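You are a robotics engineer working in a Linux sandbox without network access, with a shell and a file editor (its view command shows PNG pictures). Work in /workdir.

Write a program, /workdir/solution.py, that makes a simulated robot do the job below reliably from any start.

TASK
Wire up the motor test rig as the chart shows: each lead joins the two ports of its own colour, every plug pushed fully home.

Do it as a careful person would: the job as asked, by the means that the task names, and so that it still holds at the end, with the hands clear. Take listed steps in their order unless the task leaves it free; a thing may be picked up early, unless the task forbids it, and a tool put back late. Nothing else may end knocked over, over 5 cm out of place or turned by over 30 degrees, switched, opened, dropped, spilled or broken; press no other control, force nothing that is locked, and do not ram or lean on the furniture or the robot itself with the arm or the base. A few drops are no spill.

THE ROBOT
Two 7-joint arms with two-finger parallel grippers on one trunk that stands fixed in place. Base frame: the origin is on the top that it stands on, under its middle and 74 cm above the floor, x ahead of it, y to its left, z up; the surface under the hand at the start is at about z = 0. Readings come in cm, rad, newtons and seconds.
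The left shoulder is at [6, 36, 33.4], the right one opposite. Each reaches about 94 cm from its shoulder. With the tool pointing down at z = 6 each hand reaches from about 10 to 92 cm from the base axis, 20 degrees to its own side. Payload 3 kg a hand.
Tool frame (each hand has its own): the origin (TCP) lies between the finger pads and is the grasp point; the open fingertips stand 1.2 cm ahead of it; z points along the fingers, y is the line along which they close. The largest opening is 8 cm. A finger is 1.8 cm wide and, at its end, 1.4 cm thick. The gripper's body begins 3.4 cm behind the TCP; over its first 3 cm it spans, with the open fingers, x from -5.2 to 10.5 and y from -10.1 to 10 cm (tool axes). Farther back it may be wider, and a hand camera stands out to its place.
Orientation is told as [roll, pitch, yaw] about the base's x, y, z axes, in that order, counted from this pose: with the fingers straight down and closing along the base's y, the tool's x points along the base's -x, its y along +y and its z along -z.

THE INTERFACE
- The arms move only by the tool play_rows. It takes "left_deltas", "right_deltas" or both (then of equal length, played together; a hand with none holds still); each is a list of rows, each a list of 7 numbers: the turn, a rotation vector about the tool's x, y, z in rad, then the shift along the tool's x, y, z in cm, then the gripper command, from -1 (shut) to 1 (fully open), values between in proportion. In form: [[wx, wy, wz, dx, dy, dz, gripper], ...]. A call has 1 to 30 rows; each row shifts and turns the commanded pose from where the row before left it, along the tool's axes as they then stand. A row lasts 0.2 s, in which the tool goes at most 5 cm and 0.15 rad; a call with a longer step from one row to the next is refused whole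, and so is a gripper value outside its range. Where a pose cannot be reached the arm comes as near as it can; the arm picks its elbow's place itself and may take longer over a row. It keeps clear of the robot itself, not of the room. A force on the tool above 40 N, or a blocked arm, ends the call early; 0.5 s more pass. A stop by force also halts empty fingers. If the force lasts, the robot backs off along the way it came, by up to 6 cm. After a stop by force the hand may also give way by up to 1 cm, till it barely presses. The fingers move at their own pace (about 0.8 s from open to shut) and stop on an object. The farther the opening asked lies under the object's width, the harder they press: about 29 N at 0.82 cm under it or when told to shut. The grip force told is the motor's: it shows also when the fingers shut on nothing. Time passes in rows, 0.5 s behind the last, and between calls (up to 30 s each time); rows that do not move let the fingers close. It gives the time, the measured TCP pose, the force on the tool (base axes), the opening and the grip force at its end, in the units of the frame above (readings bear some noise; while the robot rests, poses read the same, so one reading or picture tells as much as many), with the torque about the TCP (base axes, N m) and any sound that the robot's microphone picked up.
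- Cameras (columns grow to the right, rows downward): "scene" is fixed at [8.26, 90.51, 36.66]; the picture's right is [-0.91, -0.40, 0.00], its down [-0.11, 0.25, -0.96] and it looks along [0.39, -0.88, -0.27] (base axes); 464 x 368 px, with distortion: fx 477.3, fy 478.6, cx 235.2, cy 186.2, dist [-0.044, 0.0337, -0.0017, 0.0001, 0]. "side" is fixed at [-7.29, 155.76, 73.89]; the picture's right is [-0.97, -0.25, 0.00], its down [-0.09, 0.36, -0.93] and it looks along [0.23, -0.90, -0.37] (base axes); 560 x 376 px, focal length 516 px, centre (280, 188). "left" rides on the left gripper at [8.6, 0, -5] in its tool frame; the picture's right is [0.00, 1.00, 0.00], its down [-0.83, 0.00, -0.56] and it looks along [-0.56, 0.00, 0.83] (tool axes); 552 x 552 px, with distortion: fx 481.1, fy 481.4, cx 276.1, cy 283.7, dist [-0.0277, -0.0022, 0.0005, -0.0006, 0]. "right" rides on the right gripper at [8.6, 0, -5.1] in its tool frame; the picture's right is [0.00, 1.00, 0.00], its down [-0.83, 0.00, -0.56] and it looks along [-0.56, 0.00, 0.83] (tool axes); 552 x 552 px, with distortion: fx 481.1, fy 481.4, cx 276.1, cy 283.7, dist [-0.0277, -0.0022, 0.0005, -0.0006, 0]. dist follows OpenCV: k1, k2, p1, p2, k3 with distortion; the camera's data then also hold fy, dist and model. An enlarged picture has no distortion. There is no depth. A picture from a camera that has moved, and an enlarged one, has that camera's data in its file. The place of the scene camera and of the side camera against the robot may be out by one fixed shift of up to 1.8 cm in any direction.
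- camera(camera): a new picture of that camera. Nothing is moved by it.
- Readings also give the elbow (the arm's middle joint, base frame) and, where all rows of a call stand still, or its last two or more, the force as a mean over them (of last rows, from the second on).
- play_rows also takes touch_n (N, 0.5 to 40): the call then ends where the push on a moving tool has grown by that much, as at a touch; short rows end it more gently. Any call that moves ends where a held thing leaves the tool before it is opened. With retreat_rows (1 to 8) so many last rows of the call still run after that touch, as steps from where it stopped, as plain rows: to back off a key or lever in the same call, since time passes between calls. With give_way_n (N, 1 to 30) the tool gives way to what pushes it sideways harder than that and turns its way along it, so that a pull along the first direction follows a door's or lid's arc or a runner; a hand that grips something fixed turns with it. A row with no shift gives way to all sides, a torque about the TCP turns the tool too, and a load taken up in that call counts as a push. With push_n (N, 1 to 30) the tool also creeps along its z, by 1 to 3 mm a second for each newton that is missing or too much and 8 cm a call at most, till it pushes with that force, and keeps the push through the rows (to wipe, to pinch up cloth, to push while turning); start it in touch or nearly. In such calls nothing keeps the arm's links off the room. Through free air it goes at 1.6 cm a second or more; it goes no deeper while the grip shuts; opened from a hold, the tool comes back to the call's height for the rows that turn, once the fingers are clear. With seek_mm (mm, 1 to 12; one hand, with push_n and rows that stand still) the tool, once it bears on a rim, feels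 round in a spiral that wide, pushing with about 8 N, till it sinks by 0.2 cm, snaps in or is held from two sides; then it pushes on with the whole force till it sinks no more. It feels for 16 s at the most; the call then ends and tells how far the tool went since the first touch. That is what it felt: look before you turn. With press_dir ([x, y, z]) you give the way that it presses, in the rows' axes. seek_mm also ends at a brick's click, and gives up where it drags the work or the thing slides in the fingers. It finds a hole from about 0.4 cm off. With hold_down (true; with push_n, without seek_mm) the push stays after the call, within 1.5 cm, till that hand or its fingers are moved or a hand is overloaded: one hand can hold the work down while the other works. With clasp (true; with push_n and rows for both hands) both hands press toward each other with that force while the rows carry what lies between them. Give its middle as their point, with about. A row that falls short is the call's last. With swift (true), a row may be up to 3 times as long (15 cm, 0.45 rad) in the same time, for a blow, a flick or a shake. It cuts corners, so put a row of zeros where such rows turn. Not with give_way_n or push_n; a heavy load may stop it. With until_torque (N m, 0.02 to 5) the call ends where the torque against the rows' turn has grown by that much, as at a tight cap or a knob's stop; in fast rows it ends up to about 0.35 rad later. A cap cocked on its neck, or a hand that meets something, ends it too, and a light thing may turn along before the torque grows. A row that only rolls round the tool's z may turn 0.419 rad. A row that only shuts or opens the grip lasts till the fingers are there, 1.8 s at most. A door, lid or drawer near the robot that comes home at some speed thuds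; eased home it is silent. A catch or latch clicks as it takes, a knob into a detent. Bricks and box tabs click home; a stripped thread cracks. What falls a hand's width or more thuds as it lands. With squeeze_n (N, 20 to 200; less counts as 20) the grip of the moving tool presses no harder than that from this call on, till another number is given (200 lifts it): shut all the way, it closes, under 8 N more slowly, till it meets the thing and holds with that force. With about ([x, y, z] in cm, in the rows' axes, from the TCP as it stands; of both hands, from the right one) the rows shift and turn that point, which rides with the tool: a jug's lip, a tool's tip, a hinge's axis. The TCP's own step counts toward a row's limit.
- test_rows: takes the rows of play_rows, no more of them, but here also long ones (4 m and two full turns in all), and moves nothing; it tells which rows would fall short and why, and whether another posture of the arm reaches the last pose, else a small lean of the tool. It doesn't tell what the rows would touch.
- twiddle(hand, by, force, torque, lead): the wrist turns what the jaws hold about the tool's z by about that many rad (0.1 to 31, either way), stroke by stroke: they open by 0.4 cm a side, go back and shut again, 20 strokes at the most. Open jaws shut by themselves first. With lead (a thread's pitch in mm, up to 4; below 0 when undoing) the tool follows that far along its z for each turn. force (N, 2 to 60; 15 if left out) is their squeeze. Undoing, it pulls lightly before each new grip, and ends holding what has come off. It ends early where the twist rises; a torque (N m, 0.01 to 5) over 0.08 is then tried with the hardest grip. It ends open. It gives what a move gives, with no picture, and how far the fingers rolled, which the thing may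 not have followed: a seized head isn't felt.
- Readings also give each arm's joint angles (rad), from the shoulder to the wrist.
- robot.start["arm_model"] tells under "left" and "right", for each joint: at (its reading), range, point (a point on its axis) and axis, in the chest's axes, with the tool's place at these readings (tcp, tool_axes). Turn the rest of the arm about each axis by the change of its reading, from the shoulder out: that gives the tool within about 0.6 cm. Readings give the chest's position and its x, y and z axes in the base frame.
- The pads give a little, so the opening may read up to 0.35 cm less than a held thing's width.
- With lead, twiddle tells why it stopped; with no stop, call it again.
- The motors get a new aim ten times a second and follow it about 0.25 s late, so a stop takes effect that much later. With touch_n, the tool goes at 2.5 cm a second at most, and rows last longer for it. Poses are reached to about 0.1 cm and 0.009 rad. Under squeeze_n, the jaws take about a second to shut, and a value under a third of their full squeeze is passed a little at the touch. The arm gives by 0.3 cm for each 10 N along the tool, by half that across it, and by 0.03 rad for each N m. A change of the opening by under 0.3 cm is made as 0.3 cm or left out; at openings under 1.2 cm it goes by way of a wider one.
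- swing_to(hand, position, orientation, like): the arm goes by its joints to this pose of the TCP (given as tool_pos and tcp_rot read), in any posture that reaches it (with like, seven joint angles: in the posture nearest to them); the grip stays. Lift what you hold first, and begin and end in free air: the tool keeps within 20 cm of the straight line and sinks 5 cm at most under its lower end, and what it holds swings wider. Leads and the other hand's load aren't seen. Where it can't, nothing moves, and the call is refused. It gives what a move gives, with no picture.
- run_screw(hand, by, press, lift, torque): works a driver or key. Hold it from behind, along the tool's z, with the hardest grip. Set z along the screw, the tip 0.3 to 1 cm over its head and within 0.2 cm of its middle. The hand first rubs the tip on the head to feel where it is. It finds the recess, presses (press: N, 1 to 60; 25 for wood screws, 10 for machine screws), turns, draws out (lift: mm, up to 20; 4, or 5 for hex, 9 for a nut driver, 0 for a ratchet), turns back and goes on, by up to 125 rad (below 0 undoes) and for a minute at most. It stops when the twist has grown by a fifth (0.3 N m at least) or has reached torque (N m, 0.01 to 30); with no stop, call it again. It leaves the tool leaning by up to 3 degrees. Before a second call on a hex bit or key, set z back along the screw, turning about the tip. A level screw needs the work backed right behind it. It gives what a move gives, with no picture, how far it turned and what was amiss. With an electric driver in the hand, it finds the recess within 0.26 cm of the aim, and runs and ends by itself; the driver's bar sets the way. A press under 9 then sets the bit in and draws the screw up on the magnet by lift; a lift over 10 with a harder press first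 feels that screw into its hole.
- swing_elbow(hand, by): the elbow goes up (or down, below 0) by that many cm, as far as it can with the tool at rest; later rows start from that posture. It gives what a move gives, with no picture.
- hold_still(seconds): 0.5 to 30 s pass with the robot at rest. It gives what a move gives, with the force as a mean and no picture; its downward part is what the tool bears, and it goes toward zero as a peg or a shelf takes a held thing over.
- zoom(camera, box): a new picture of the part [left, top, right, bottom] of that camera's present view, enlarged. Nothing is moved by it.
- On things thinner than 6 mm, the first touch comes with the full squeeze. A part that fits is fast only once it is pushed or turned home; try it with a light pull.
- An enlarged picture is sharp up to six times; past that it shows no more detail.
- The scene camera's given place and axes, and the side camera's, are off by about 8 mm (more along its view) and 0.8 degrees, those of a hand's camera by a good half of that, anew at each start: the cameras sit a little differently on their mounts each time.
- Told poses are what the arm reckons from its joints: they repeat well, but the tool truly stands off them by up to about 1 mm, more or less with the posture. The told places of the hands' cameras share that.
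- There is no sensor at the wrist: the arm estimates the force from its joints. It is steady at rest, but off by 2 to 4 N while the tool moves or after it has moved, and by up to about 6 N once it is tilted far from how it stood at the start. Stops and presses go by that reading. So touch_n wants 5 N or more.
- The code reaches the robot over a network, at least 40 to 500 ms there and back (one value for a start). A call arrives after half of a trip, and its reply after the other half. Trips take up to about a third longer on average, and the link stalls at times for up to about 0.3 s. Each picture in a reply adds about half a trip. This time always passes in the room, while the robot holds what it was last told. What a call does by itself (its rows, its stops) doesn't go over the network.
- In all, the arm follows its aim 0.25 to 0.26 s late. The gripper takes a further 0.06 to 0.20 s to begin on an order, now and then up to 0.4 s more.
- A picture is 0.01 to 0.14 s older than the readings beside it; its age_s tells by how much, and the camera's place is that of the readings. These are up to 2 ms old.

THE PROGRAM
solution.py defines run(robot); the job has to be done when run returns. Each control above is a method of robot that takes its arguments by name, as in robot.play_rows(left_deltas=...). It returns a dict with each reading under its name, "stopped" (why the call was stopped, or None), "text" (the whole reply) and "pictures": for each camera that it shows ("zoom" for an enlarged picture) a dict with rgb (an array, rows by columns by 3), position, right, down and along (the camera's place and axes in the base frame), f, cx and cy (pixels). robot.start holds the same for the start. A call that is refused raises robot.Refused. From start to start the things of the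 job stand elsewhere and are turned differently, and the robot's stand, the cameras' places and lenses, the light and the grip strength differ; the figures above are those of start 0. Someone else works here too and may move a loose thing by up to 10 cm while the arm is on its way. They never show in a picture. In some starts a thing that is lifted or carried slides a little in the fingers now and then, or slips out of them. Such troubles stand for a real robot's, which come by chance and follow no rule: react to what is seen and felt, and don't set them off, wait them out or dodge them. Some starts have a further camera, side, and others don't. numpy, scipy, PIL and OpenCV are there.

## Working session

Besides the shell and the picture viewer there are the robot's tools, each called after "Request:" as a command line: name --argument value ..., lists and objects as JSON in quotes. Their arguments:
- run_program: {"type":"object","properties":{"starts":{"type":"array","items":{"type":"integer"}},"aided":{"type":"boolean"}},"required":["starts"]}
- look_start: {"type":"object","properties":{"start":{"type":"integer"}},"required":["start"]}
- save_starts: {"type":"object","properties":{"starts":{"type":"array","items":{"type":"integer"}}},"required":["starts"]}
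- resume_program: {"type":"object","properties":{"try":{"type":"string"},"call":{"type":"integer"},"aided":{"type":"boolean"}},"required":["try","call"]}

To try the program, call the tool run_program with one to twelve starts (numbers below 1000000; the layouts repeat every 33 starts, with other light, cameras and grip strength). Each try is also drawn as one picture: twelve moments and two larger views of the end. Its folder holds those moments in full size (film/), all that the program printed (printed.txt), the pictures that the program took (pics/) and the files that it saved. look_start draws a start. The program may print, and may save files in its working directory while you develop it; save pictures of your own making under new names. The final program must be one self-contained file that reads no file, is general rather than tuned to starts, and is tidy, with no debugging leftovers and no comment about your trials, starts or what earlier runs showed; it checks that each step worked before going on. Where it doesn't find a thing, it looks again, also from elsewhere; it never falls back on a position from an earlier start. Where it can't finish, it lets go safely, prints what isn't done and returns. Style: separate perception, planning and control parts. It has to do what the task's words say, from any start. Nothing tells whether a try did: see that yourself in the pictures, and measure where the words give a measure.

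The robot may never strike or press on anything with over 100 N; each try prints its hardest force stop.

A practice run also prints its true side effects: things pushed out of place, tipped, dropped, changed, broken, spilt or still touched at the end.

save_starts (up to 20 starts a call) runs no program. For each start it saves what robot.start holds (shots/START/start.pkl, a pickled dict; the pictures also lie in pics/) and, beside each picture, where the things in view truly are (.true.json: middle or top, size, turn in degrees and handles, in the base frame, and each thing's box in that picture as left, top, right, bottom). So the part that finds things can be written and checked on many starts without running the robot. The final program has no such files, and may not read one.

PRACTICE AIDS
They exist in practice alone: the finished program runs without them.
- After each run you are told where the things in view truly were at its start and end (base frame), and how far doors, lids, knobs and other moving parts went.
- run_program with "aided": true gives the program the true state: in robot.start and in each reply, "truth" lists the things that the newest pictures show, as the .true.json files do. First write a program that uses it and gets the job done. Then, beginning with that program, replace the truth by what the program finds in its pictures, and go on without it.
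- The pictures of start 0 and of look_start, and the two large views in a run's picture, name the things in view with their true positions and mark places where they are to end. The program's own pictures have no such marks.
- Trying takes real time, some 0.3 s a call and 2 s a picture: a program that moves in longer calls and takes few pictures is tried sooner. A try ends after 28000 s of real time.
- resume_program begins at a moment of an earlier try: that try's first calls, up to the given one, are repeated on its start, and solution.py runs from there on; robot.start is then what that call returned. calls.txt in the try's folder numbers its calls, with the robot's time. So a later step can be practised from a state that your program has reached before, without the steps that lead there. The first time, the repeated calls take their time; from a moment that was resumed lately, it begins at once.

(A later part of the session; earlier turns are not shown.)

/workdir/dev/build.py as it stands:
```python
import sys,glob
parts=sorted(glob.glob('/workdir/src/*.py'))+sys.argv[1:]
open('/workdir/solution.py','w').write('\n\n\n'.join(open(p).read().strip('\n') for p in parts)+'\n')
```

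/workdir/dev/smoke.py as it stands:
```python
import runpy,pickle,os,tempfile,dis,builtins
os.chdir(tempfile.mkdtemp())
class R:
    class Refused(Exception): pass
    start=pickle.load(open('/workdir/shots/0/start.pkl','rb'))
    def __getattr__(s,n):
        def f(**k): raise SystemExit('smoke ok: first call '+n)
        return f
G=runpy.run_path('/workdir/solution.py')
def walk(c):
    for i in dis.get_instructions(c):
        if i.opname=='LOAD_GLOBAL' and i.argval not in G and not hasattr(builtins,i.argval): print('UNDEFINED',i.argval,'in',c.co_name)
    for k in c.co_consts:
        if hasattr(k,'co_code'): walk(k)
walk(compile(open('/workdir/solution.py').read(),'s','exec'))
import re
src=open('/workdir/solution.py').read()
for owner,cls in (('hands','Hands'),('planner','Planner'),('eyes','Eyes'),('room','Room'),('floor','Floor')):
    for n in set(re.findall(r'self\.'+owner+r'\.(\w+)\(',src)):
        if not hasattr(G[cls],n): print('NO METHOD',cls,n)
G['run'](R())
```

```bash
cd /workdir; wc -l src/*.py dev/x_*.py; cat dev/b.sh; cat dev/x_t1.py
```

```text
   120 src/a_geometry.py
    63 src/b_things.py
    77 src/c_vision.py
   113 src/d1_rig.py
   127 src/d2_colours.py
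   289 src/d3_plugs.py
   128 src/e_arm.py
   196 src/f_room.py
   560 src/g_plans.py
   127 src/h1_hands.py
    39 src/h2_eyes.py
   639 src/i_job.py
   138 dev/x_dev.py
    15 dev/x_e1.py
    12 dev/x_e10.py
    14 dev/x_e11.py
    33 dev/x_e12.py
    12 dev/x_e2.py
    24 dev/x_e3.py
    31 dev/x_e4.py
    10 dev/x_e5.py
    16 dev/x_e6.py
    21 dev/x_e7.py
    25 dev/x_e8.py
    17 dev/x_e9.py
    12 dev/x_film.py
     8 dev/x_pop.py
     6 dev/x_res.py
    38 dev/x_survey.py
     5 dev/x_t1.py
     5 dev/x_t2.py
    22 dev/x_t3.py
  2942 total
#!/bin/bash
cd /workdir; python3 dev/build.py dev/x_dev.py dev/x_res.py dev/${1:-x_t1}.py; python3 dev/smoke.py 2>&1 | tail -8; python3 -m pyflakes solution.py 2>/dev/null | grep undefined
def run(robot):
    def body(job):
        job.ROUNDS=4; job.ATTEMPTS=3; job.wire_up()
    dev_run(robot,body)
    _print(len(Dev.job.room.seated),Dev.job.undone(),' / '.join(Dev.msgs)[:600])
```

```bash
cd /workdir; cat src/i_job.py
```

```text
# =============================================================================
# The job
# =============================================================================

# The leans about the tool's axes, in degrees, through which a binding blade is rocked.
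ROCKING = ((0, 4, 0), (0, -4, 0), (3, 0, 3), (-3, 0, -3), (0, 9, 0), (0, -9, 0), (-3, 0, 5), (3, 0, -5), (0, 0, 0))

# How far a plug may be off its hold (as in PlugShape.nudge) once it has been taken, carried, or pushed.
TAKEN, CARRIED, PUSHED = (0.15, 0.1, 0.2, 0.01, 0.08), (0.02, 0.1, 0.1, 0.01, 0.04), (0.08, 0.1, 0.35, 0.01, 0.15)

# The hands and the yaws, in degrees, with which the ports are looked at.
CHECKING_SIDES = (("left", -40), ("left", -100), ("left", 10), ("right", 50), ("right", 100), ("right", 145))


class Job:
    ROUNDS, ATTEMPTS = 3, 6

    def __init__(self, robot):
        self.hands, self.room, self.floor = Hands(robot), Room(), Floor()
        self.planner = Planner(robot.start, self.room, self.floor)
        self.arms = self.planner.arms
        self.eyes = Eyes(self.hands, self.arms)
        self.rigs = {}          # the rig's pose as each arm reckons it
        self.ports = {}         # colour: its two ports, the outer one first
        self.spots = {}         # colour: where its lead was last seen or left
        self.loads = {}         # hand: what it holds
        self.high = set()       # the ports whose plugs stood high at the last check
        self.pushes = np.zeros(len(PORTS), int)     # how often each port's plug was seated again

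    def wire_up(self):
        self.study_rig()
        self.survey()
        for _ in range(self.ROUNDS):
            for colour in COLOURS:
                self.wire(colour)
            if self.attempt("ports", self.check_ports, 0.25) and not self.undone():
                break

    def undone(self):
        """The colours of the leads that have not been seen with both plugs fully home."""
        return [colour for colour in COLOURS
                if not self.ports or not self.wired(colour) or self.high & set(self.ports[colour])]

    def wired(self, colour):
        return all(port in self.room.seated for port in self.ports[colour])

    def wire(self, colour):
        """Plug in both ends of a lead, starting a plug anew after each trouble."""
        troubles = 0
        while not self.wired(colour) and troubles < self.ATTEMPTS:
            worked = self.attempt(f"{colour} lead", self.connect, self.errand(colour))
            troubles += not worked
            if self.hands.pops or not worked:
                self.attempt("ports", self.check_ports)

    def attempt(self, subject, step, *arguments):
        """Tells whether the step worked; if not, the hands are empty and back again."""
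        try:
            step(*arguments)
            return True
        except Trouble as trouble:
            print(f"{subject}: {trouble}")
            self.recover()
            return False

    def errand(self, colour):
        first, second = sorted(self.ports[colour], key=lambda port: port in self.room.seated)
        return self.planner.errand(PlugShape(colour), first, second if second in self.room.seated else None)

    def connect(self, errand):
        try:
            giver = self.pick_up(errand)
        except NoGrasp as trouble:
            self.rearrange(errand, trouble.plug)
            raise
        self.hand_over(giver, errand)
        self.plug_in(other(giver), errand)

    def rearrange(self, errand, plug):
        """Lay a lead whose plugs cannot be taken down anew; if need be, unplug its other end for that."""
        shape, picks = errand.shape, []
        if errand.anchor is None:
            picks, plug = self.planner.pinches(self.planner.on_lead(shape, plug)), None
        elif plug is not None:
            picks = self.planner.pinches(self.planner.at_plug(shape, plug))
        if shape.colour in self.spots:
            self.planner.note_mishap(self.spots[shape.colour])
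        if picks:
            self.pinch_up(errand, picks[0], plug)
            self.set_down(picks[0].hand)
            self.rest(picks[0].hand)
        elif errand.anchor is not None:
            back = self.planner.errand(shape, errand.anchor_port, None)
            self.plug_in(self.unplug(back), back)

    def recover(self):
        """Put down what is still held, and bring both hands back."""
        for hand in sorted(HANDS, key=lambda hand: hand in self.loads):
            for step in (self.set_down, self.let_go, self.rest):
                try:
                    step(hand)
                except Trouble as trouble:
                    print(trouble)

    # --- moving ------------------------------------------------------------------------------------

    def go(self, hand, joints, load=None):
        """Swing to the posture, planning anew where the arm leaves its way; tells whether it got there."""
        arm = self.arms[hand]
        if np.abs(self.hands.joints(hand) - joints).max() < 0.02:
            return True
        for _ in range(3):
            way = self.planner.route(hand, self.hands.state(), joints, load)
            if way is None:
                break
            if all(self.hands.swing(hand, arm, posture) for posture in way):
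                return True
            if self.hands.is_at(hand, arm.poses(joints[None])[0]):
                return True
        return False

    def go_to_any(self, hand, poses, dislike=0.0):
        joints, _, cost = self.planner.approaches(hand, np.array(poses), self.hands.width(hand),
                                                  near=self.hands.joints(hand))
        cost = cost + dislike
        cost[~self.planner.clear_of_partner(hand, joints, 8, self.hands.joints(other(hand)))] = np.inf
        return any(self.go(hand, joints[i]) for i in np.argsort(cost)[:3] if np.isfinite(cost[i]))

    def rest(self, hand):
        """Bring the arm back; where it finds no way, it first draws the hand back."""
        for _ in range(4):
            if self.go(hand, self.planner.rests[hand]):
                return
            self.hands.touch(hand, self.planner.retreat(hand, self.hands.state()), 12, 0.5)
        raise Trouble(f"the {hand} arm found no way back")

    def look_at(self, hand, point, distance):
        ways = np.array(list(itertools.product((0, -40, 40, -80, 80), (0, -14, 12)))) * DEG
        poses = [viewing_pose(point, distance, yaw, STRAIGHT_DOWN + lean) for yaw, lean in ways]
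        return self.go_to_any(hand, poses, np.abs(ways) @ (0.3, 4))

    # --- getting to know the bench -----------------------------------------------------------------

    def study_rig(self):
        for hand in HANDS:
            pose = self.hands.pose(hand)
            self.hands.slide(hand, shifted(pose, max(36 - pose[2, 3], 0.1) * UP), 4)
        self.rest("right")
        for place in ((35, 3, 0), (25, 12, 0), (40, 18, 0), (35, -12, 0), (20, -5, 0)):
            if self.look_at("left", np.array(place), 44):
                self.room.rig = find_rig(self.eyes.view("left"))
                if self.room.rig is not None:
                    break
        else:
            raise Trouble("the rig was not found")
        for hand in HANDS:
            self.study_camera(hand)
            self.rest(hand)

    def study_camera(self, hand):
        """See the ports from several sides, to learn the camera's mount and colours and the rig's pose."""
        middle, views = apply(self.room.rig, (-3.5, 3, 2.6)), []
        for distance, yaw, pitch in ((38, 0, 34), (27, 0, 5), (27, 50, 5), (27, 95, 0), (27, 95, 28), (27, 140, 30)):
            if self.go_to_any(hand, [viewing_pose(middle, distance + more, -self.arms[hand].side * yaw * DEG, pitch * DEG)
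                                     for more in (0, 6)], (0, 1)):
                views.append(self.eyes.view(hand))
        self.eyes.mounts[hand], self.rigs[hand] = calibrate(views, self.room.rig)
        self.room.rig = self.rigs[hand]
        self.eyes.palettes[hand] = palette = Palette(views[0], self.room.rig)
        names = [palette.port_colour(views[0], place) for place in apply(self.room.rig, PORT_PLACES)]
        if all(names.count(colour) == 2 for colour in COLOURS):
            outward = np.argsort(-length(PORT_PLACES - (0, 3, 0)))
            self.ports = {colour: [port for port in outward if names[port] == colour] for colour in COLOURS}
            self.room.pairs = list(self.ports.values())

    def survey(self):
        """Look the whole bench over for the chart and the loose leads."""
        views = []
        for hand in HANDS:
            for x, y in ((15, 19), (40, 22)):
                if self.look_at(hand, np.array([x, self.arms[hand].side * y, 0]), 46):
                    views.append(self.eyes.view(hand))
                    self.floor.take_in(views[-1], self.room)
            self.rest(hand)
        if self.room.chart is None:
            self.room.chart = find_chart(self.floor)
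        for colour in COLOURS:
            shape = PlugShape(colour)
            if not any(port in self.room.seated for port in self.ports[colour]):
                found = distinct([plug for view in views for plug in find_plugs(view, shape, self.room)], shape)
                places = [shape.centre(plug) for _, plug in found[:1]] + [p for p, _ in self.floor.strands(colour)]
                self.spots.update({colour: place for place in places[:1]})

    def watch_ports(self, weight):
        """Look at the ports from one side after another, till it is plain what each of them holds."""
        watches = [PortWatch(port, PlugShape(colour)) for colour, ports in self.ports.items() for port in ports]
        for hand, yaw in CHECKING_SIDES:
            doubtful = [watch for watch in watches if not watch.is_plain(weight)]
            if doubtful:
                self.rest(other(hand))
                self.hands.fingers(hand, 8)
                middle = np.mean([self.room.port(watch.port) for watch in doubtful], 0)
                poses = [viewing_pose(middle, far, yaw * DEG, pitch * DEG) for far in (30, 36) for pitch in (-7, 2)]
                for watch in doubtful if self.go_to_any(hand, poses, np.arange(4)) else ():
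                    watch.take_in(self.eyes.port_view(hand, self.room.port(watch.port)), self.rigs[hand])
        for hand in HANDS:
            self.rest(hand)
        return [watch for watch in watches if watch.fits]

    def check_ports(self, weight=0.06):
        """Note which ports hold a plug, and see to the plugs that are not fully home."""
        self.hands.pops, self.high = 0, set()
        watches = self.watch_ports(weight)
        for watch in watches:
            if not watch.is_empty():
                self.room.seated.setdefault(watch.port, np.zeros(3))
            elif watch.port in self.room.seated:
                print(f"{watch.shape.colour} lead: a plug is out of its port again")
                self.spots[watch.shape.colour] = self.room.port(watch.port) + 4 * self.room.seated.pop(watch.port)
        for watch in watches:
            if not watch.is_empty() and watch.rise() > watch.HOME:
                print(f"{watch.shape.colour} lead: a plug stands {watch.rise():.2f} cm high")
                self.high.add(watch.port)
                self.attempt(f"{watch.shape.colour} lead", self.seat_again, watch.shape, watch.port, watch.rise())

    # --- taking a lead up --------------------------------------------------------------------------

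    def look_for(self, errand):
        """Look for the lead's loose plugs from one place after another. Each time that there seem to be
        some, gives the hand that sees them and each (score, pose)."""
        shape = errand.shape
        for attempt in range(3):
            if attempt == 2 and errand.anchor is None or shape.colour not in self.spots:
                self.survey()
            spot = self.spots.get(shape.colour, self.room.port(errand.port))
            if errand.anchor is not None and attempt:
                spot = errand.anchor + (3 - 2 * attempt) * 5 * np.cross(UP, unit(spot - errand.anchor))
            hand = "left" if spot[1] > 0 else "right"
            self.rest(other(hand))
            self.hands.fingers(hand, 8)
            if self.look_at(hand, spot * (1, 1, 0), 34 + 5 * attempt):
                view = self.eyes.view(hand)
                self.floor.take_in(view, self.room)
                found = [(score, plug) for score, plug in find_plugs(view, shape, self.room)
                         if errand.anchor is None or length(plug[:3, 3] - errand.anchor) < CABLE_LENGTH + 3]
                if found:
                    yield hand, found[:2]

    def look_from_side(self, hand, shape, plug):
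        """A close view of a lying plug from its side, in a list that is empty if there is no way to one."""
        middle, yaw = shape.centre(plug), np.arctan2(plug[1, 2], plug[0, 2])
        ways = np.array(list(itertools.product((-90, 90), (0, -25, 25, -50, 50), (0, 10), (26, 33))))
        poses = np.array([viewing_pose(middle, far, yaw + (side + off) * DEG, pitch * DEG)
                          for side, off, pitch, far in ways])
        rays = middle + np.arange(2, 14, 2)[:, None, None] * unit((poses @ CAMERA)[:, :3, 3] - middle)
        hidden = 5 * (self.room.distance(rays).min(0) < 0.5) + (self.room.loop_distance(rays).min(0) < 0)
        found = self.go_to_any(hand, poses, np.abs(ways) @ (0, 0.03, 0.08, 0.08) + hidden)
        return [self.eyes.close_view(hand, middle + UP, 10)] if found else []

    def loose_plugs(self, errand):
        """The lead's loose plugs that a closer look confirms, the handiest first, each with its views."""
        shape, confirmed = errand.shape, False
        for hand, found in self.look_for(errand):
            found = ranked((min((pick.cost for pick in self.planner.picks(shape, plug)), default=50) - 5 * score,
                            plug, self.eyes.close_view(hand, shape.centre(plug), 10)) for score, plug in found)
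            for _, plug, above in found:
                views = [above] + self.look_from_side(hand, shape, plug)
                plug, fit = locate_resting_plug(views, shape, plug, self.room)
                if fit > 0.58:
                    confirmed = True
                    yield plug, views
            if confirmed:
                return

    def choose_pick(self, errand):
        """The best grasp, with its plug, the roll of that plug's blade, and the side to which the cable bends."""
        shape = errand.shape
        stuck = None
        for plug, views in self.loose_plugs(errand):
            stuck, self.spots[shape.colour] = plug, shape.centre(plug)
            roll = turn("z", resting_roll(views, shape, plug) if shape.keyed else 0)
            curl = self.floor.curl(shape, plug) * (errand.anchor is None)
            for pick in self.planner.useful_picks(errand, plug @ roll, curl):
                return pick, plug, roll, curl
        raise NoGrasp("no loose plug was found" if stuck is None else "no plug can be taken where it lies", stuck)
< truncated lines 286-356 >
...xpected."""
        self.hands.opening[hand] = opening
        self.hands.slide(hand, backed(pose, slow), 1.2)
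        self.hands.touch(hand, pose, 12, 0.25)
        if length((self.hands.pose(hand) - pose)[:3, 3]) > 0.4:
            raise Trouble("something is in the fingers' way")
        self.hands.fingers(hand, 0)
        if self.hands.reading["stopped"]:
            self.hands.back(hand, 0.08)
            self.hands.fingers(hand, 0)
        if not widths[0] < self.hands.width(hand) < widths[1]:
            raise Trouble("the grasp missed")

    def take_up(self, hand, load, toward=np.zeros(3)):
        self.loads[hand] = load
        self.floor.forget(load.shape.colour)
        pose = self.hands.pose(hand)
        _, top, _ = self.planner.lift(hand, self.hands.joints(hand), pose, load, toward)
        rise = min(top[2, 3] - pose[2, 3], 3)
        self.hands.trace(hand, [shifted(pose, rise * UP), top], 1.5)

    # --- passing a plug on -------------------------------------------------------------------------

    def hand_over(self, giver, errand):
        """Pass the plug to the other hand, which takes it from behind, pointing along the fingers."""
        shape, taker, load = errand.shape, other(giver), self.loads[giver]
        grip, insertions = self.planner.takers_grip(taker, errand)
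        for meeting in self.planner.meetings(giver, self.hands.joints(giver), load, errand, grip, insertions)[:6]:
            if self.go(giver, meeting.giving, load):
                self.hands.fingers(taker, TAKE_OPENING)
                if self.go(taker, meeting.hover):
                    break
        else:
            raise Trouble("the hands cannot meet")
        view = self.eyes.grip_view(taker, giver, shape.centre(load.hold), 7)
        seen, fit = track_plug(view, 0.1, shape, load.hold, (0.2, 0.02, 0.15, 0.02, 0.15))
        pose = self.hands.pose(giver) @ (seen if fit > 0.5 else load.hold) @ turn("z", meeting.roll) @ inverse(grip)
        self.grasp(taker, pose, TAKE_OPENING, (0.8, 1.35))
        hold = grip @ turn("z", -meeting.roll if shape.keyed else 0)
        self.loads = {taker: Load(shape, hold, load.anchor, meeting.curl, meeting.outlet)}
        self.hands.fingers(giver, PICK_OPENING + 1)
        self.hands.slide(giver, backed(self.hands.pose(giver), HOVER))
        self.rest(giver)
        self.measure_hold(taker)

    def measure_hold(self, hand, spread=TAKEN, least_fit=0.25):
        """See how the plug sits in the fingers; tells how far the camera has it beside their middle."""
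        load, shape = self.loads[hand], self.loads[hand].shape
        view = self.eyes.grip_view(hand, hand, shape.points(load.hold, 1.8)[0], 5)
        hold, fit = track_plug(view, 0.03, PlugShape(shape.colour, load.hold), load.hold, spread)
        if shape.keyed:
            blade, blade_fit = track_blade([view], shape, hold)
            hold, fit = (blade, blade_fit) if blade_fit > 0.6 else (hold, fit)
        hold = hold if fit > 0.4 else load.hold
        if fit < least_fit or hold[2, 2] < np.cos(20 * DEG):
            raise Trouble("the plug sits badly in the fingers")
        load.hold = centred(hold)
        return hold[1, 3]

    # --- plugging in and putting down --------------------------------------------------------------

    def plug_in(self, hand, errand):
        shape, load, self.room.rig = errand.shape, self.loads[hand], self.rigs[hand]
        ways = self.planner.insertions(hand, errand, load.hold, (0, np.pi) if shape.keyed else ROLLS,
                                       self.hands.joints(hand), load.curl)
        way = self.lay_down(hand, errand, ways) if load.anchor is None else self.go_over_port(hand, ways)
        self.push_home(hand, errand, way.roll)
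        self.leave_plug(hand, errand)

    def push_home(self, hand, errand, roll, sweep=False):
        if errand.shape.keyed:
            self.push_blade_home(hand, errand, roll)
        else:
            self.push_pin_home(hand, errand, roll, sweep)

    def leave_plug(self, hand, errand):
        """Let go of a plug that has snapped in; if it is seen to stand high, push it once more."""
        load, watch = self.loads.pop(hand), PortWatch(errand.port, errand.shape)
        self.room.seated[errand.port] = BEARINGS[bearing_of(self.hands.pose(hand)[:3, :3] @ load.curl)]
        self.hands.relax(hand, 0.7)
        pose = self.hands.pose(hand)
        self.loosen(hand)
        watch.take_in(self.eyes.port_view(hand, self.room.port(errand.port)), self.room.rig)
        if watch.rise() > watch.HOME:
            self.hands.touch(hand, shifted(pose, 0.2 * UP), 10, 0.3)
            self.hands.fingers(hand, 0)
            self.hands.ease_in(hand, 20)
            self.hands.relax(hand, 0.7)
            self.loosen(hand)
        self.withdraw(hand, load.outlet)
        self.rest(hand)

    def seat_again(self, shape, port, rise):
        """Push on a plug that stands high. If that was in vain, a cable may lie under it: then it is put in anew."""
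        self.pushes[port] += 1
        if self.pushes[port] > 5:
            raise Trouble("it does not go further in")
        partner, = set(self.ports[shape.colour]) - {port}
        errand = self.planner.errand(shape, port, partner if partner in self.room.seated else None)
        hand = self.grasp_standing(errand, rise)
        if self.pushes[port] % 2:
            self.hands.ease_in(hand, 24)
        else:
            self.draw_out(hand, port)
            axes = inverse(seated_pose(self.room.rig, port, shape)) @ self.hands.pose(hand) @ self.loads[hand].hold
            self.push_home(hand, errand, np.arctan2(axes[1, 0], axes[0, 0]), sweep=True)
        self.leave_plug(hand, errand)

    def go_over_port(self, hand, ways):
        """Go to the first of the insertions to which there is a way, and give it."""
        for way in ways[:4]:
            if self.go(hand, way.hover, self.loads[hand]):
                return way
        raise Trouble("there is no way to the port")

    def lay_down(self, hand, errand, ways):
        """Go to the port so that the lead's other plug comes to lie beside the rig; gives the insertion."""
        load = self.loads[hand]
        for first, poses, way in itertools.islice(self.planner.lay_downs(hand, errand, ways, load.curl), 4):
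            if self.go(hand, first, load):
                out = unit((poses[0] - way.pose)[:3, 3] * (1, 1, 0))
                self.hands.trace(hand, poses[1:], 1.2)
                self.planner.note_laying(errand.port, out)
                self.spots[load.shape.colour] = self.room.port(errand.port) + 12 * out
                return way
        raise Trouble("there is no way to lay the lead down")

    def push_pin_home(self, hand, errand, roll, sweep):
        """Line the pin up with its hole, feel for that, and push till the plug snaps in."""
        load, shape, port = self.loads[hand], errand.shape, self.room.port(errand.port)
        seat = seated_pose(self.room.rig, errand.port, shape) @ turn("z", roll)
        favoured = unit((self.spots[shape.colour] - port if load.anchor is None else port - load.anchor) * (1, 1, 0))
        entries = self.planner.entries(errand, load, seat @ inverse(load.hold), favoured)
        for tried, shifts in enumerate(itertools.islice(entries, sweep, 4 + sweep)):
            self.hands.slide(hand, shifted(seat @ inverse(load.hold), (shape.pin + 2.5) * UP), 1.0)
            aside = self.measure_hold(hand, PUSHED, 0.66) if tried else self.measure_hold(hand, CARRIED)
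            tool = shifted(seat, self.disc_offset(hand, port)) @ inverse(shifted(load.hold, (0, aside, 0)))
            self.hands.trace(hand, [shifted(tool, by) for by in shifts], 0.6)
            snapped = self.hands.press(hand, 10, seek_mm=4)
            *astray, height = (self.hands.pose(hand) - tool)[:3, 3]
            if -0.2 < height < shape.pin - 0.25 and length(np.array(astray)) < 0.45:
                if snapped or self.twist_home(hand) or self.grip_anew(hand, seat) and self.twist_home(hand):
                    return
            self.hands.relax(hand)
        self.hands.shift(hand, 3 * UP)
        raise Trouble("the plug did not snap in")

    def disc_offset(self, hand, place):
        """By how much the hand's camera has a port off its place; nothing, where it is not clearly seen."""
        offset = locate_discs(self.eyes.close_view(hand, place, 5), place[None], 0.2)[0] - place
        return offset if length(offset) < 0.3 else np.zeros(3)

    def twist_home(self, hand):
        """Push on a pin that has entered its hole, twisting it to and fro if it binds; tells whether it snapped in."""
        if self.hands.ease_in(hand, 24):
            return True
        tip = self.loads[hand].hold[:3, 3]
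        spins = self.planner.twisting(hand, self.hands.joints(hand), self.hands.pose(hand), tip)
        return any(self.hands.rock(hand, 25, spins, tip) for _ in range(2))

    def grip_anew(self, hand, seat):
        """Take a plug that has slid in the fingers straight again; tells whether it stood in its hole for that."""
        load = self.loads[hand]
        self.hands.relax(hand)
        if not self.hands.is_caught(hand):
            return False
        load.hold = make_pose(load.hold[2, 3] * UP)
        home = seat @ inverse(load.hold)
        self.hands.fingers(hand, RELEASE_OPENING)
        self.hands.slide(hand, shifted(home, max((self.hands.pose(hand) - home)[2, 3], 0.3) * UP), 0.3)
        self.hands.fingers(hand, 0)
        return True

    def push_blade_home(self, hand, errand, roll):
        """Line the blade up with its slot, tap about for that, and push till the plug snaps in."""
        for _ in range(4):
            mouth = self.line_up_blade(hand, errand, roll)
            if self.tap_for_slot(hand, mouth) and self.rock_home(hand):
                return
            self.hands.relax(hand)
            self.hands.shift(hand, 3.5 * UP)
            self.measure_hold(hand, PUSHED)
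        raise Trouble("the plug did not snap in")

    def line_up_blade(self, hand, errand, roll):
        """Measure the blade in the fingers against several backgrounds, and the port from close by.
        Gives the plug's pose with its tip in the slot's mouth."""
        load, shape, views = self.loads[hand], errand.shape, []
        mouth = shifted(seated_pose(self.room.rig, errand.port, shape), shape.pin * UP)
        for height in (7.5, 5, 2.5):
            self.hands.slide(hand, shifted(mouth @ turn("z", roll) @ inverse(load.hold), height * UP))
            views.append(self.eyes.grip_view(hand, hand, load.hold[:3, 3], 4))
        hold, fit = track_blade(views, shape, load.hold)
        load.hold = hold if fit > 0.58 else load.hold
        self.hands.shift(hand, 1.5 * UP)
        ways = [way for half in (0, np.pi)
                for way in self.planner.insertions(hand, errand, load.hold, [roll + half], self.hands.joints(hand))]
        mouth = mouth @ turn("z", self.go_over_port(hand, ways).roll)
        self.hands.slide(hand, shifted(mouth @ inverse(load.hold), 2.5 * UP))
        return shifted(mouth, self.disc_offset(hand, mouth[:3, 3]))

    def tap(self, hand, plug):
        """Set the held plug down lightly at this pose; gives where it came to rest."""
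        load, now = self.loads[hand], self.hands.pose(hand)
        goal = plug @ inverse(load.hold)
        self.hands.trace(hand, [shifted(now, ((goal - now)[2, 3] + 0.5) * UP), shifted(goal, 0.5 * UP),
                                shifted(goal, 0.3 * UP)], 0.7)
        self.hands.touch(hand, shifted(goal, -0.9 * UP), 7, 0.08)
        return self.hands.pose(hand) @ load.hold

    def tap_for_slot(self, hand, mouth):
        """Tap till the blade sinks into the slot; tells whether it did.

        The picture leaves the tip's place open along the line of sight, which a tap beside the slot settles."""
        load, search = self.loads[hand], SlotSearch(mouth)
        tip = self.tap(hand, shifted(mouth @ make_pose((0, 0.6, 0)), 0.3 * UP))[:3, 3]
        sight = tip - (self.hands.pose(hand) @ CAMERA)[:3, 3]
        load.hold = shifted(load.hold, (mouth[2, 3] - tip[2]) * sight / sight[2] @ self.hands.pose(hand)[:3, :3])
        for _ in range(9):
            plug = self.tap(hand, search.best())
            if plug[2, 3] < mouth[2, 3] - 0.22:
                return True
            search.rule_out(plug)
        return False

    def rock_home(self, hand):
        """Push on a blade that has entered its slot, rocking it where it binds; tells whether it snapped in."""
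        tip, leaning = self.loads[hand].hold[:3, 3], np.zeros(3)
        snapped = self.hands.heard("snap") or self.hands.ease_in(hand, 24)
        for lean in np.array(ROCKING) * DEG:
            if snapped:
                break
            snapped, leaning = self.hands.rock(hand, 24, [(lean - leaning) / 5] * 5, tip), lean
        return snapped or self.hands.press(hand, 30, seek_mm=1)

    def set_down(self, hand):
        """Lay what the hand holds on a bare part of the table, and let go of it there."""
        load = self.loads.pop(hand, None)
        if load is None:
            return
        self.spots[load.shape.colour] = self.hands.pose(hand)[:3, 3]
        if self.hands.width(hand) > 0.12:
            self.take_up(hand, load)
            del self.loads[hand]
            for first, poses in itertools.islice(self.planner.set_downs(hand, self.hands.joints(hand), load), 4):
                if self.go(hand, first, load):
                    self.spots[load.shape.colour] = (0.3 * poses[0] + 0.7 * poses[-1])[:3, 3]
                    self.hands.trace(hand, poses[1:-1], 1.2)
                    self.hands.touch(hand, poses[-1], 8, 0.4)
                    break
            self.let_go(hand, load.outlet)

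    def let_go(self, hand, outlet=0):
        """Open the fingers a little, and draw them off the plug and its cable."""
        if self.hands.opening[hand] > 5 or np.abs(self.hands.joints(hand) - self.planner.rests[hand]).max() < 0.1:
            return
        self.loosen(hand)
        self.withdraw(hand, outlet)

    def loosen(self, hand):
        self.hands.fingers(hand, max(self.hands.opening[hand], RELEASE_OPENING))
        self.hands.back(hand, 2.2)

    def withdraw(self, hand, outlet):
        opening, way = self.planner.withdrawal(hand, self.hands.joints(hand), self.hands.pose(hand), outlet)
        self.hands.fingers(hand, opening)
        self.hands.play(hand, way)
        self.hands.fingers(hand, 6)


def centred(hold):
    """The hold once the fingers have pressed the plug into their middle plane."""
    along = hold[:3, 2]
    return shifted(tilted(hold, np.cross(along, unit(along * (1, 0, 1)))), (0, -hold[1, 3], 0))


def run(robot):
    job = Job(robot)
    try:
        job.wire_up()
    except Trouble as trouble:
        print(trouble)
        job.recover()
    print(f"Leads not done: {', '.join(job.undone())}." if job.undone() else "All leads are wired.")
```

```bash
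cd /workdir; sed -n 280,362p src/i_job.py; cat src/h1_hands.py src/h2_eyes.py
```

```text
            stuck, self.spots[shape.colour] = plug, shape.centre(plug)
            roll = turn("z", resting_roll(views, shape, plug) if shape.keyed else 0)
            curl = self.floor.curl(shape, plug) * (errand.anchor is None)
            for pick in self.planner.useful_picks(errand, plug @ roll, curl):
                return pick, plug, roll, curl
        raise NoGrasp("no loose plug was found" if stuck is None else "no plug can be taken where it lies", stuck)

    def pick_up(self, errand):
        """Take a plug by its front end, across the fingers; tells with which hand."""
        shape = errand.shape
        pick, plug, roll, curl = self.choose_pick(errand)
        with self.planner.venture(pick.pose[:3, 3]):
            self.hover(pick)
            near = self.eyes.close_view(pick.hand, shape.points(plug, 2.0)[0], 7)
            plug, (fit,) = fit_plug([near], [1e-3], shape, plug, (0.03, 0.3, 0.2, 0.1, 0.02))
            if fit < 0.4:
                raise Trouble("the plug is not where it was seen")
            for play in (0.06, -0.1):
                pose = self.planner.front_grasp(shape, plug, *pick.way, play)
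                if pose is not None:
                    break
            else:
                raise Trouble("there is no room for the fingers")
            self.grasp(pick.hand, pose, PICK_OPENING, (0.8, 1.35))
        hold = centred(inverse(self.hands.pose(pick.hand)) @ plug @ roll)
        self.take_up(pick.hand, Load(shape, hold, errand.anchor, curl @ pose[:3, :3]))
        return pick.hand

    def pinch_up(self, errand, pick, plug):
        """Take a lead by any part of it, or close to the plug if that is given."""
        with self.planner.venture(pick.pose[:3, 3]):
            self.hover(pick)
            self.grasp(pick.hand, pick.pose, PINCH_OPENING, (0.15, 1.6))
        hold = make_pose((0, 0, 0.9)) @ turn("y", 90 * DEG) if plug is None else centred(inverse(pick.pose) @ plug)
        self.take_up(pick.hand, Load(errand.shape, hold, errand.anchor))

    def unplug(self, errand):
        """Draw a plug out of the errand's port; tells with which hand."""
        hand = self.grasp_standing(errand)
        self.draw_out(hand, errand.port)
        toward = 0.8 * (self.spots[errand.shape.colour] - self.room.port(errand.port)) * (1, 1, 0)
        self.take_up(hand, self.loads[hand], toward)
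        return hand

    def grasp_standing(self, errand, rise=0.0):
        """Take hold of the plug in the errand's port, so that its cable runs out between the fingers;
        tells with which hand."""
        for _, hand, grip, way in self.planner.standing_grasps(errand.shape, errand.port)[:4]:
            self.rest(other(hand))
            self.hands.fingers(hand, RELEASE_OPENING + 1)
            if self.go(hand, way.hover):
                break
        else:
            raise Trouble("there is no way to the plug in its port")
        self.room.rig = self.rigs[hand]
        plug = shifted(seated_pose(self.room.rig, errand.port, errand.shape), rise * UP)
        pose = plug @ turn("z", way.roll) @ inverse(grip)
        self.planner.note_grip(errand.port, pose[:3, 1])
        self.grasp(hand, pose, RELEASE_OPENING, (0.8, 1.35), 2.3)
        curl = self.room.seated[errand.port] @ pose[:3, :3]
        hold = inverse(pose) @ plug if errand.shape.keyed else grip
        self.loads[hand] = Load(errand.shape, hold, errand.anchor, curl, np.sign(curl[0]))
        return hand

    def draw_out(self, hand, port):
        del self.room.seated[port]
        self.hands.shift(hand, 2.5 * UP, 0.25)
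        self.hands.pops = 0

    def hover(self, pick):
        self.rest(other(pick.hand))
        self.hands.fingers(pick.hand, PICK_OPENING + 1.5)
        if not self.go(pick.hand, pick.hover):
            raise Trouble("there is no way to the lead")

    def grasp(self, hand, pose, opening, widths, slow=1.4):
        """Come in along the fingers and shut them; what they hold has to be as wide as expected."""
        self.hands.opening[hand] = opening
        self.hands.slide(hand, backed(pose, slow), 1.2)
        self.hands.touch(hand, pose, 12, 0.25)
        if length((self.hands.pose(hand) - pose)[:3, 3]) > 0.4:
            raise Trouble("something is in the fingers' way")
        self.hands.fingers(hand, 0)
# =============================================================================
# Control
# =============================================================================

ARM_GIVE = np.array([0.015, 0.015, 0.03])       # cm for each newton on a tool that points down


class Hands:
    """The robot's calls, with its latest readings and the hands' commanded openings."""

    def __init__(self, robot):
        self.robot = robot
        self.reading = robot.start
        self.opening = {hand: 8.0 for hand in HANDS}
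        self.pops = 0           # how often a plug was heard to come out

    def call(self, tool, **arguments):
        self.reading = getattr(self.robot, tool)(**arguments)
        self.pops += self.heard("pop")

    def pose(self, hand):
        roll, pitch, yaw = self.reading[hand + "_tcp_rot"]
        return tool_pose(self.reading[hand + "_tool_pos"], yaw, pitch, roll)

    def joints(self, hand):
        return np.array(self.reading[hand + "_joint angles"])

    def width(self, hand):
        return self.reading[hand + "_grip_width"]

    def force(self, hand):
        return np.array(self.reading[hand + "_ft_force"])

    def state(self):
        return {hand: (self.joints(hand), self.width(hand)) for hand in HANDS}

    def heard(self, sound):
        return any(line.startswith("heard") and sound in line for line in self.reading["text"].splitlines())

    def play(self, hand, poses, **options):
        """Lead the tool through the poses; tells why it was stopped, if it was."""
        steps = inverse(np.concatenate([self.pose(hand)[None], poses[:-1]])) @ poses
        rows = np.column_stack([Rotation.from_matrix(steps[:, :3, :3]).as_rotvec(), steps[:, :3, 3],
                                np.full(len(steps), self.opening[hand] / 4 - 1)])
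        rows[:, :6] = rows[:, :6].round(6)
        for first in range(0, len(rows), 30):
            self.call("play_rows", **{hand + "_deltas": rows[first:first + 30].tolist()}, **options)
            if self.reading["stopped"]:
                break
        return self.reading["stopped"]

    def slide(self, hand, goal, step=2.5):
        self.trace(hand, [goal], step)

    def trace(self, hand, corners, step):
        """Go straight from corner to corner; the last has to be reached."""
        stopped = self.play(hand, chained([self.pose(hand), *corners], step))
        if stopped or not self.is_at(hand, corners[-1]):
            raise Trouble(f"the {hand} hand did not get there ({stopped or 'out of reach'})")

    def is_at(self, hand, pose):
        return length((self.pose(hand) - pose)[:3, 3]) < 0.6 and angle_between(self.pose(hand), pose) < 0.06

    def shift(self, hand, by, step=1.0):
        """Move the tool by so much, as far as it goes."""
        self.play(hand, straight(self.pose(hand), shifted(self.pose(hand), by), step))

    def back(self, hand, distance):
        self.shift(hand, -distance * self.pose(hand)[:3, 2])

    def stand(self, hand, rows=1, **options):
        return self.play(hand, np.array([self.pose(hand)] * rows), **options)

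    def fingers(self, hand, opening):
        if opening != self.opening[hand] or abs(opening - self.width(hand)) > 0.3:
            self.opening[hand] = opening
            self.stand(hand)

    def press(self, hand, force, rows=2, **options):
        """Push straight down till the force is reached; tells whether a plug snapped in."""
        self.stand(hand, rows, push_n=force, press_dir=(-self.pose(hand)[2, :3]).tolist(), **options)
        return self.heard("snap")

    def ease_in(self, hand, force):
        """Press, and give way sideways so that the plug does not bind."""
        return self.press(hand, force, 8, give_way_n=2)

    def relax(self, hand, share=1.0):
        """Give way to the force on the tool, by a share of what the arm has been bent by it."""
        self.play(hand, shifted(self.pose(hand), share * self.force(hand) * ARM_GIVE)[None])

    def is_caught(self, hand):
        """Whether what the hand holds resists small moves to both sides."""
        across, forces = self.pose(hand)[:3, 1], []
        for by in (0.3, -0.6, 0.3):
            self.shift(hand, by * across, 0.15)
            forces.append(self.force(hand) @ across)
        return forces[1] - forces[0] > 12

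    def touch(self, hand, goal, force, step):
        """Go slowly toward the goal till the hand meets something."""
        self.play(hand, straight(self.pose(hand), goal, step), touch_n=force)

    def rock(self, hand, force, spins, pivot):
        """Keep pushing while the tool makes small turns about a point in its frame; tells whether a plug snapped in."""
        rows = [[*spin, 0, 0, 0, self.opening[hand] / 4 - 1] for spin in np.vstack([spins, np.zeros((3, 3))]).tolist()]
        self.call("play_rows", **{hand + "_deltas": rows}, push_n=force, about=pivot.tolist())
        return self.heard("snap")

    def swing(self, hand, arm, joints):
        """Go to the posture by the joints; where the robot declines that, lead the tool along the same way.
        Tells whether the arm came to about that posture."""
        poses = arm.poses(joint_line(self.joints(hand), joints))
        try:
            self.call("swing_to", hand=hand, position=poses[-1, :3, 3].tolist(), like=joints.tolist(),
                      orientation=Rotation.from_matrix(poses[-1, :3, :3] @ TOOL_DOWN).as_euler("xyz").tolist())
        except self.robot.Refused:
            self.play(hand, chained([self.pose(hand), *poses[1:]], 3))
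        if self.reading["stopped"]:
            raise Trouble(f"the {hand} arm was stopped ({self.reading['stopped']})")
        return self.is_at(hand, poses[-1]) and np.abs(self.joints(hand) - joints).max() < 0.3

    def picture(self, hand):
        return self.robot.camera(camera=hand)["pictures"][hand]

    def enlarged(self, hand, box):
        return self.robot.zoom(camera=hand, box=[int(round(v)) for v in box])["pictures"]["zoom"]
class Eyes:
    """The hands' cameras, with what is known of their mounts and colours."""

    def __init__(self, hands, arms):
        self.hands, self.arms = hands, arms
        self.lenses = {hand: View(hands.reading["pictures"][hand]) for hand in HANDS}
        self.fittings = {hand: inverse(hands.pose(hand)) @ self.lenses[hand].told for hand in HANDS}
        self.mounts = {hand: np.eye(4) for hand in HANDS}
        self.palettes = dict.fromkeys(HANDS)

    def robot_balls(self, hand):
        """The hand's fingers and the other arm, which its camera may see."""
        partner, width = other(hand), self.hands.width(hand)
        fingers = finger_balls(width) + (0, 0, 0, 0.3 * (width > 5))
        centres, radii = self.arms[partner].balls(self.hands.joints(partner)[None], self.hands.width(partner))
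        return np.vstack([centres[0], apply(self.hands.pose(hand), fingers[:, :3])]), np.r_[radii, fingers[:, 3]]

    def view(self, hand):
        return View(self.hands.picture(hand), self.mounts[hand], self.robot_balls(hand), self.palettes[hand])

    def close_view(self, hand, point, size):
        """An enlarged picture of a region `size` wide around the point."""
        lens = self.lenses[hand]
        lens.pose = self.hands.pose(hand) @ self.fittings[hand] @ self.mounts[hand]
        bounds = np.array(lens.image.shape[1::-1])
        half = np.clip(lens.scale(point) * size / 2, bounds[0] / 12, bounds.min() / 2)
        middle = np.clip(lens.project(point), half, bounds - half)
        picture = self.hands.enlarged(hand, np.r_[middle - half, middle + half])
        return View(picture, self.mounts[hand], self.robot_balls(hand), self.palettes[hand], size)

    def port_view(self, hand, place):
        return self.close_view(hand, place + 1.5 * UP, 6)

    def grip_view(self, hand, holder, point, size):
        """A close view of what the holder has in its fingers; the point and the view are in that tool's frame."""
        tool = self.hands.pose(holder)
        view = self.close_view(hand, apply(tool, point), size)
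        view.pose = inverse(tool) @ view.pose
        return view
```

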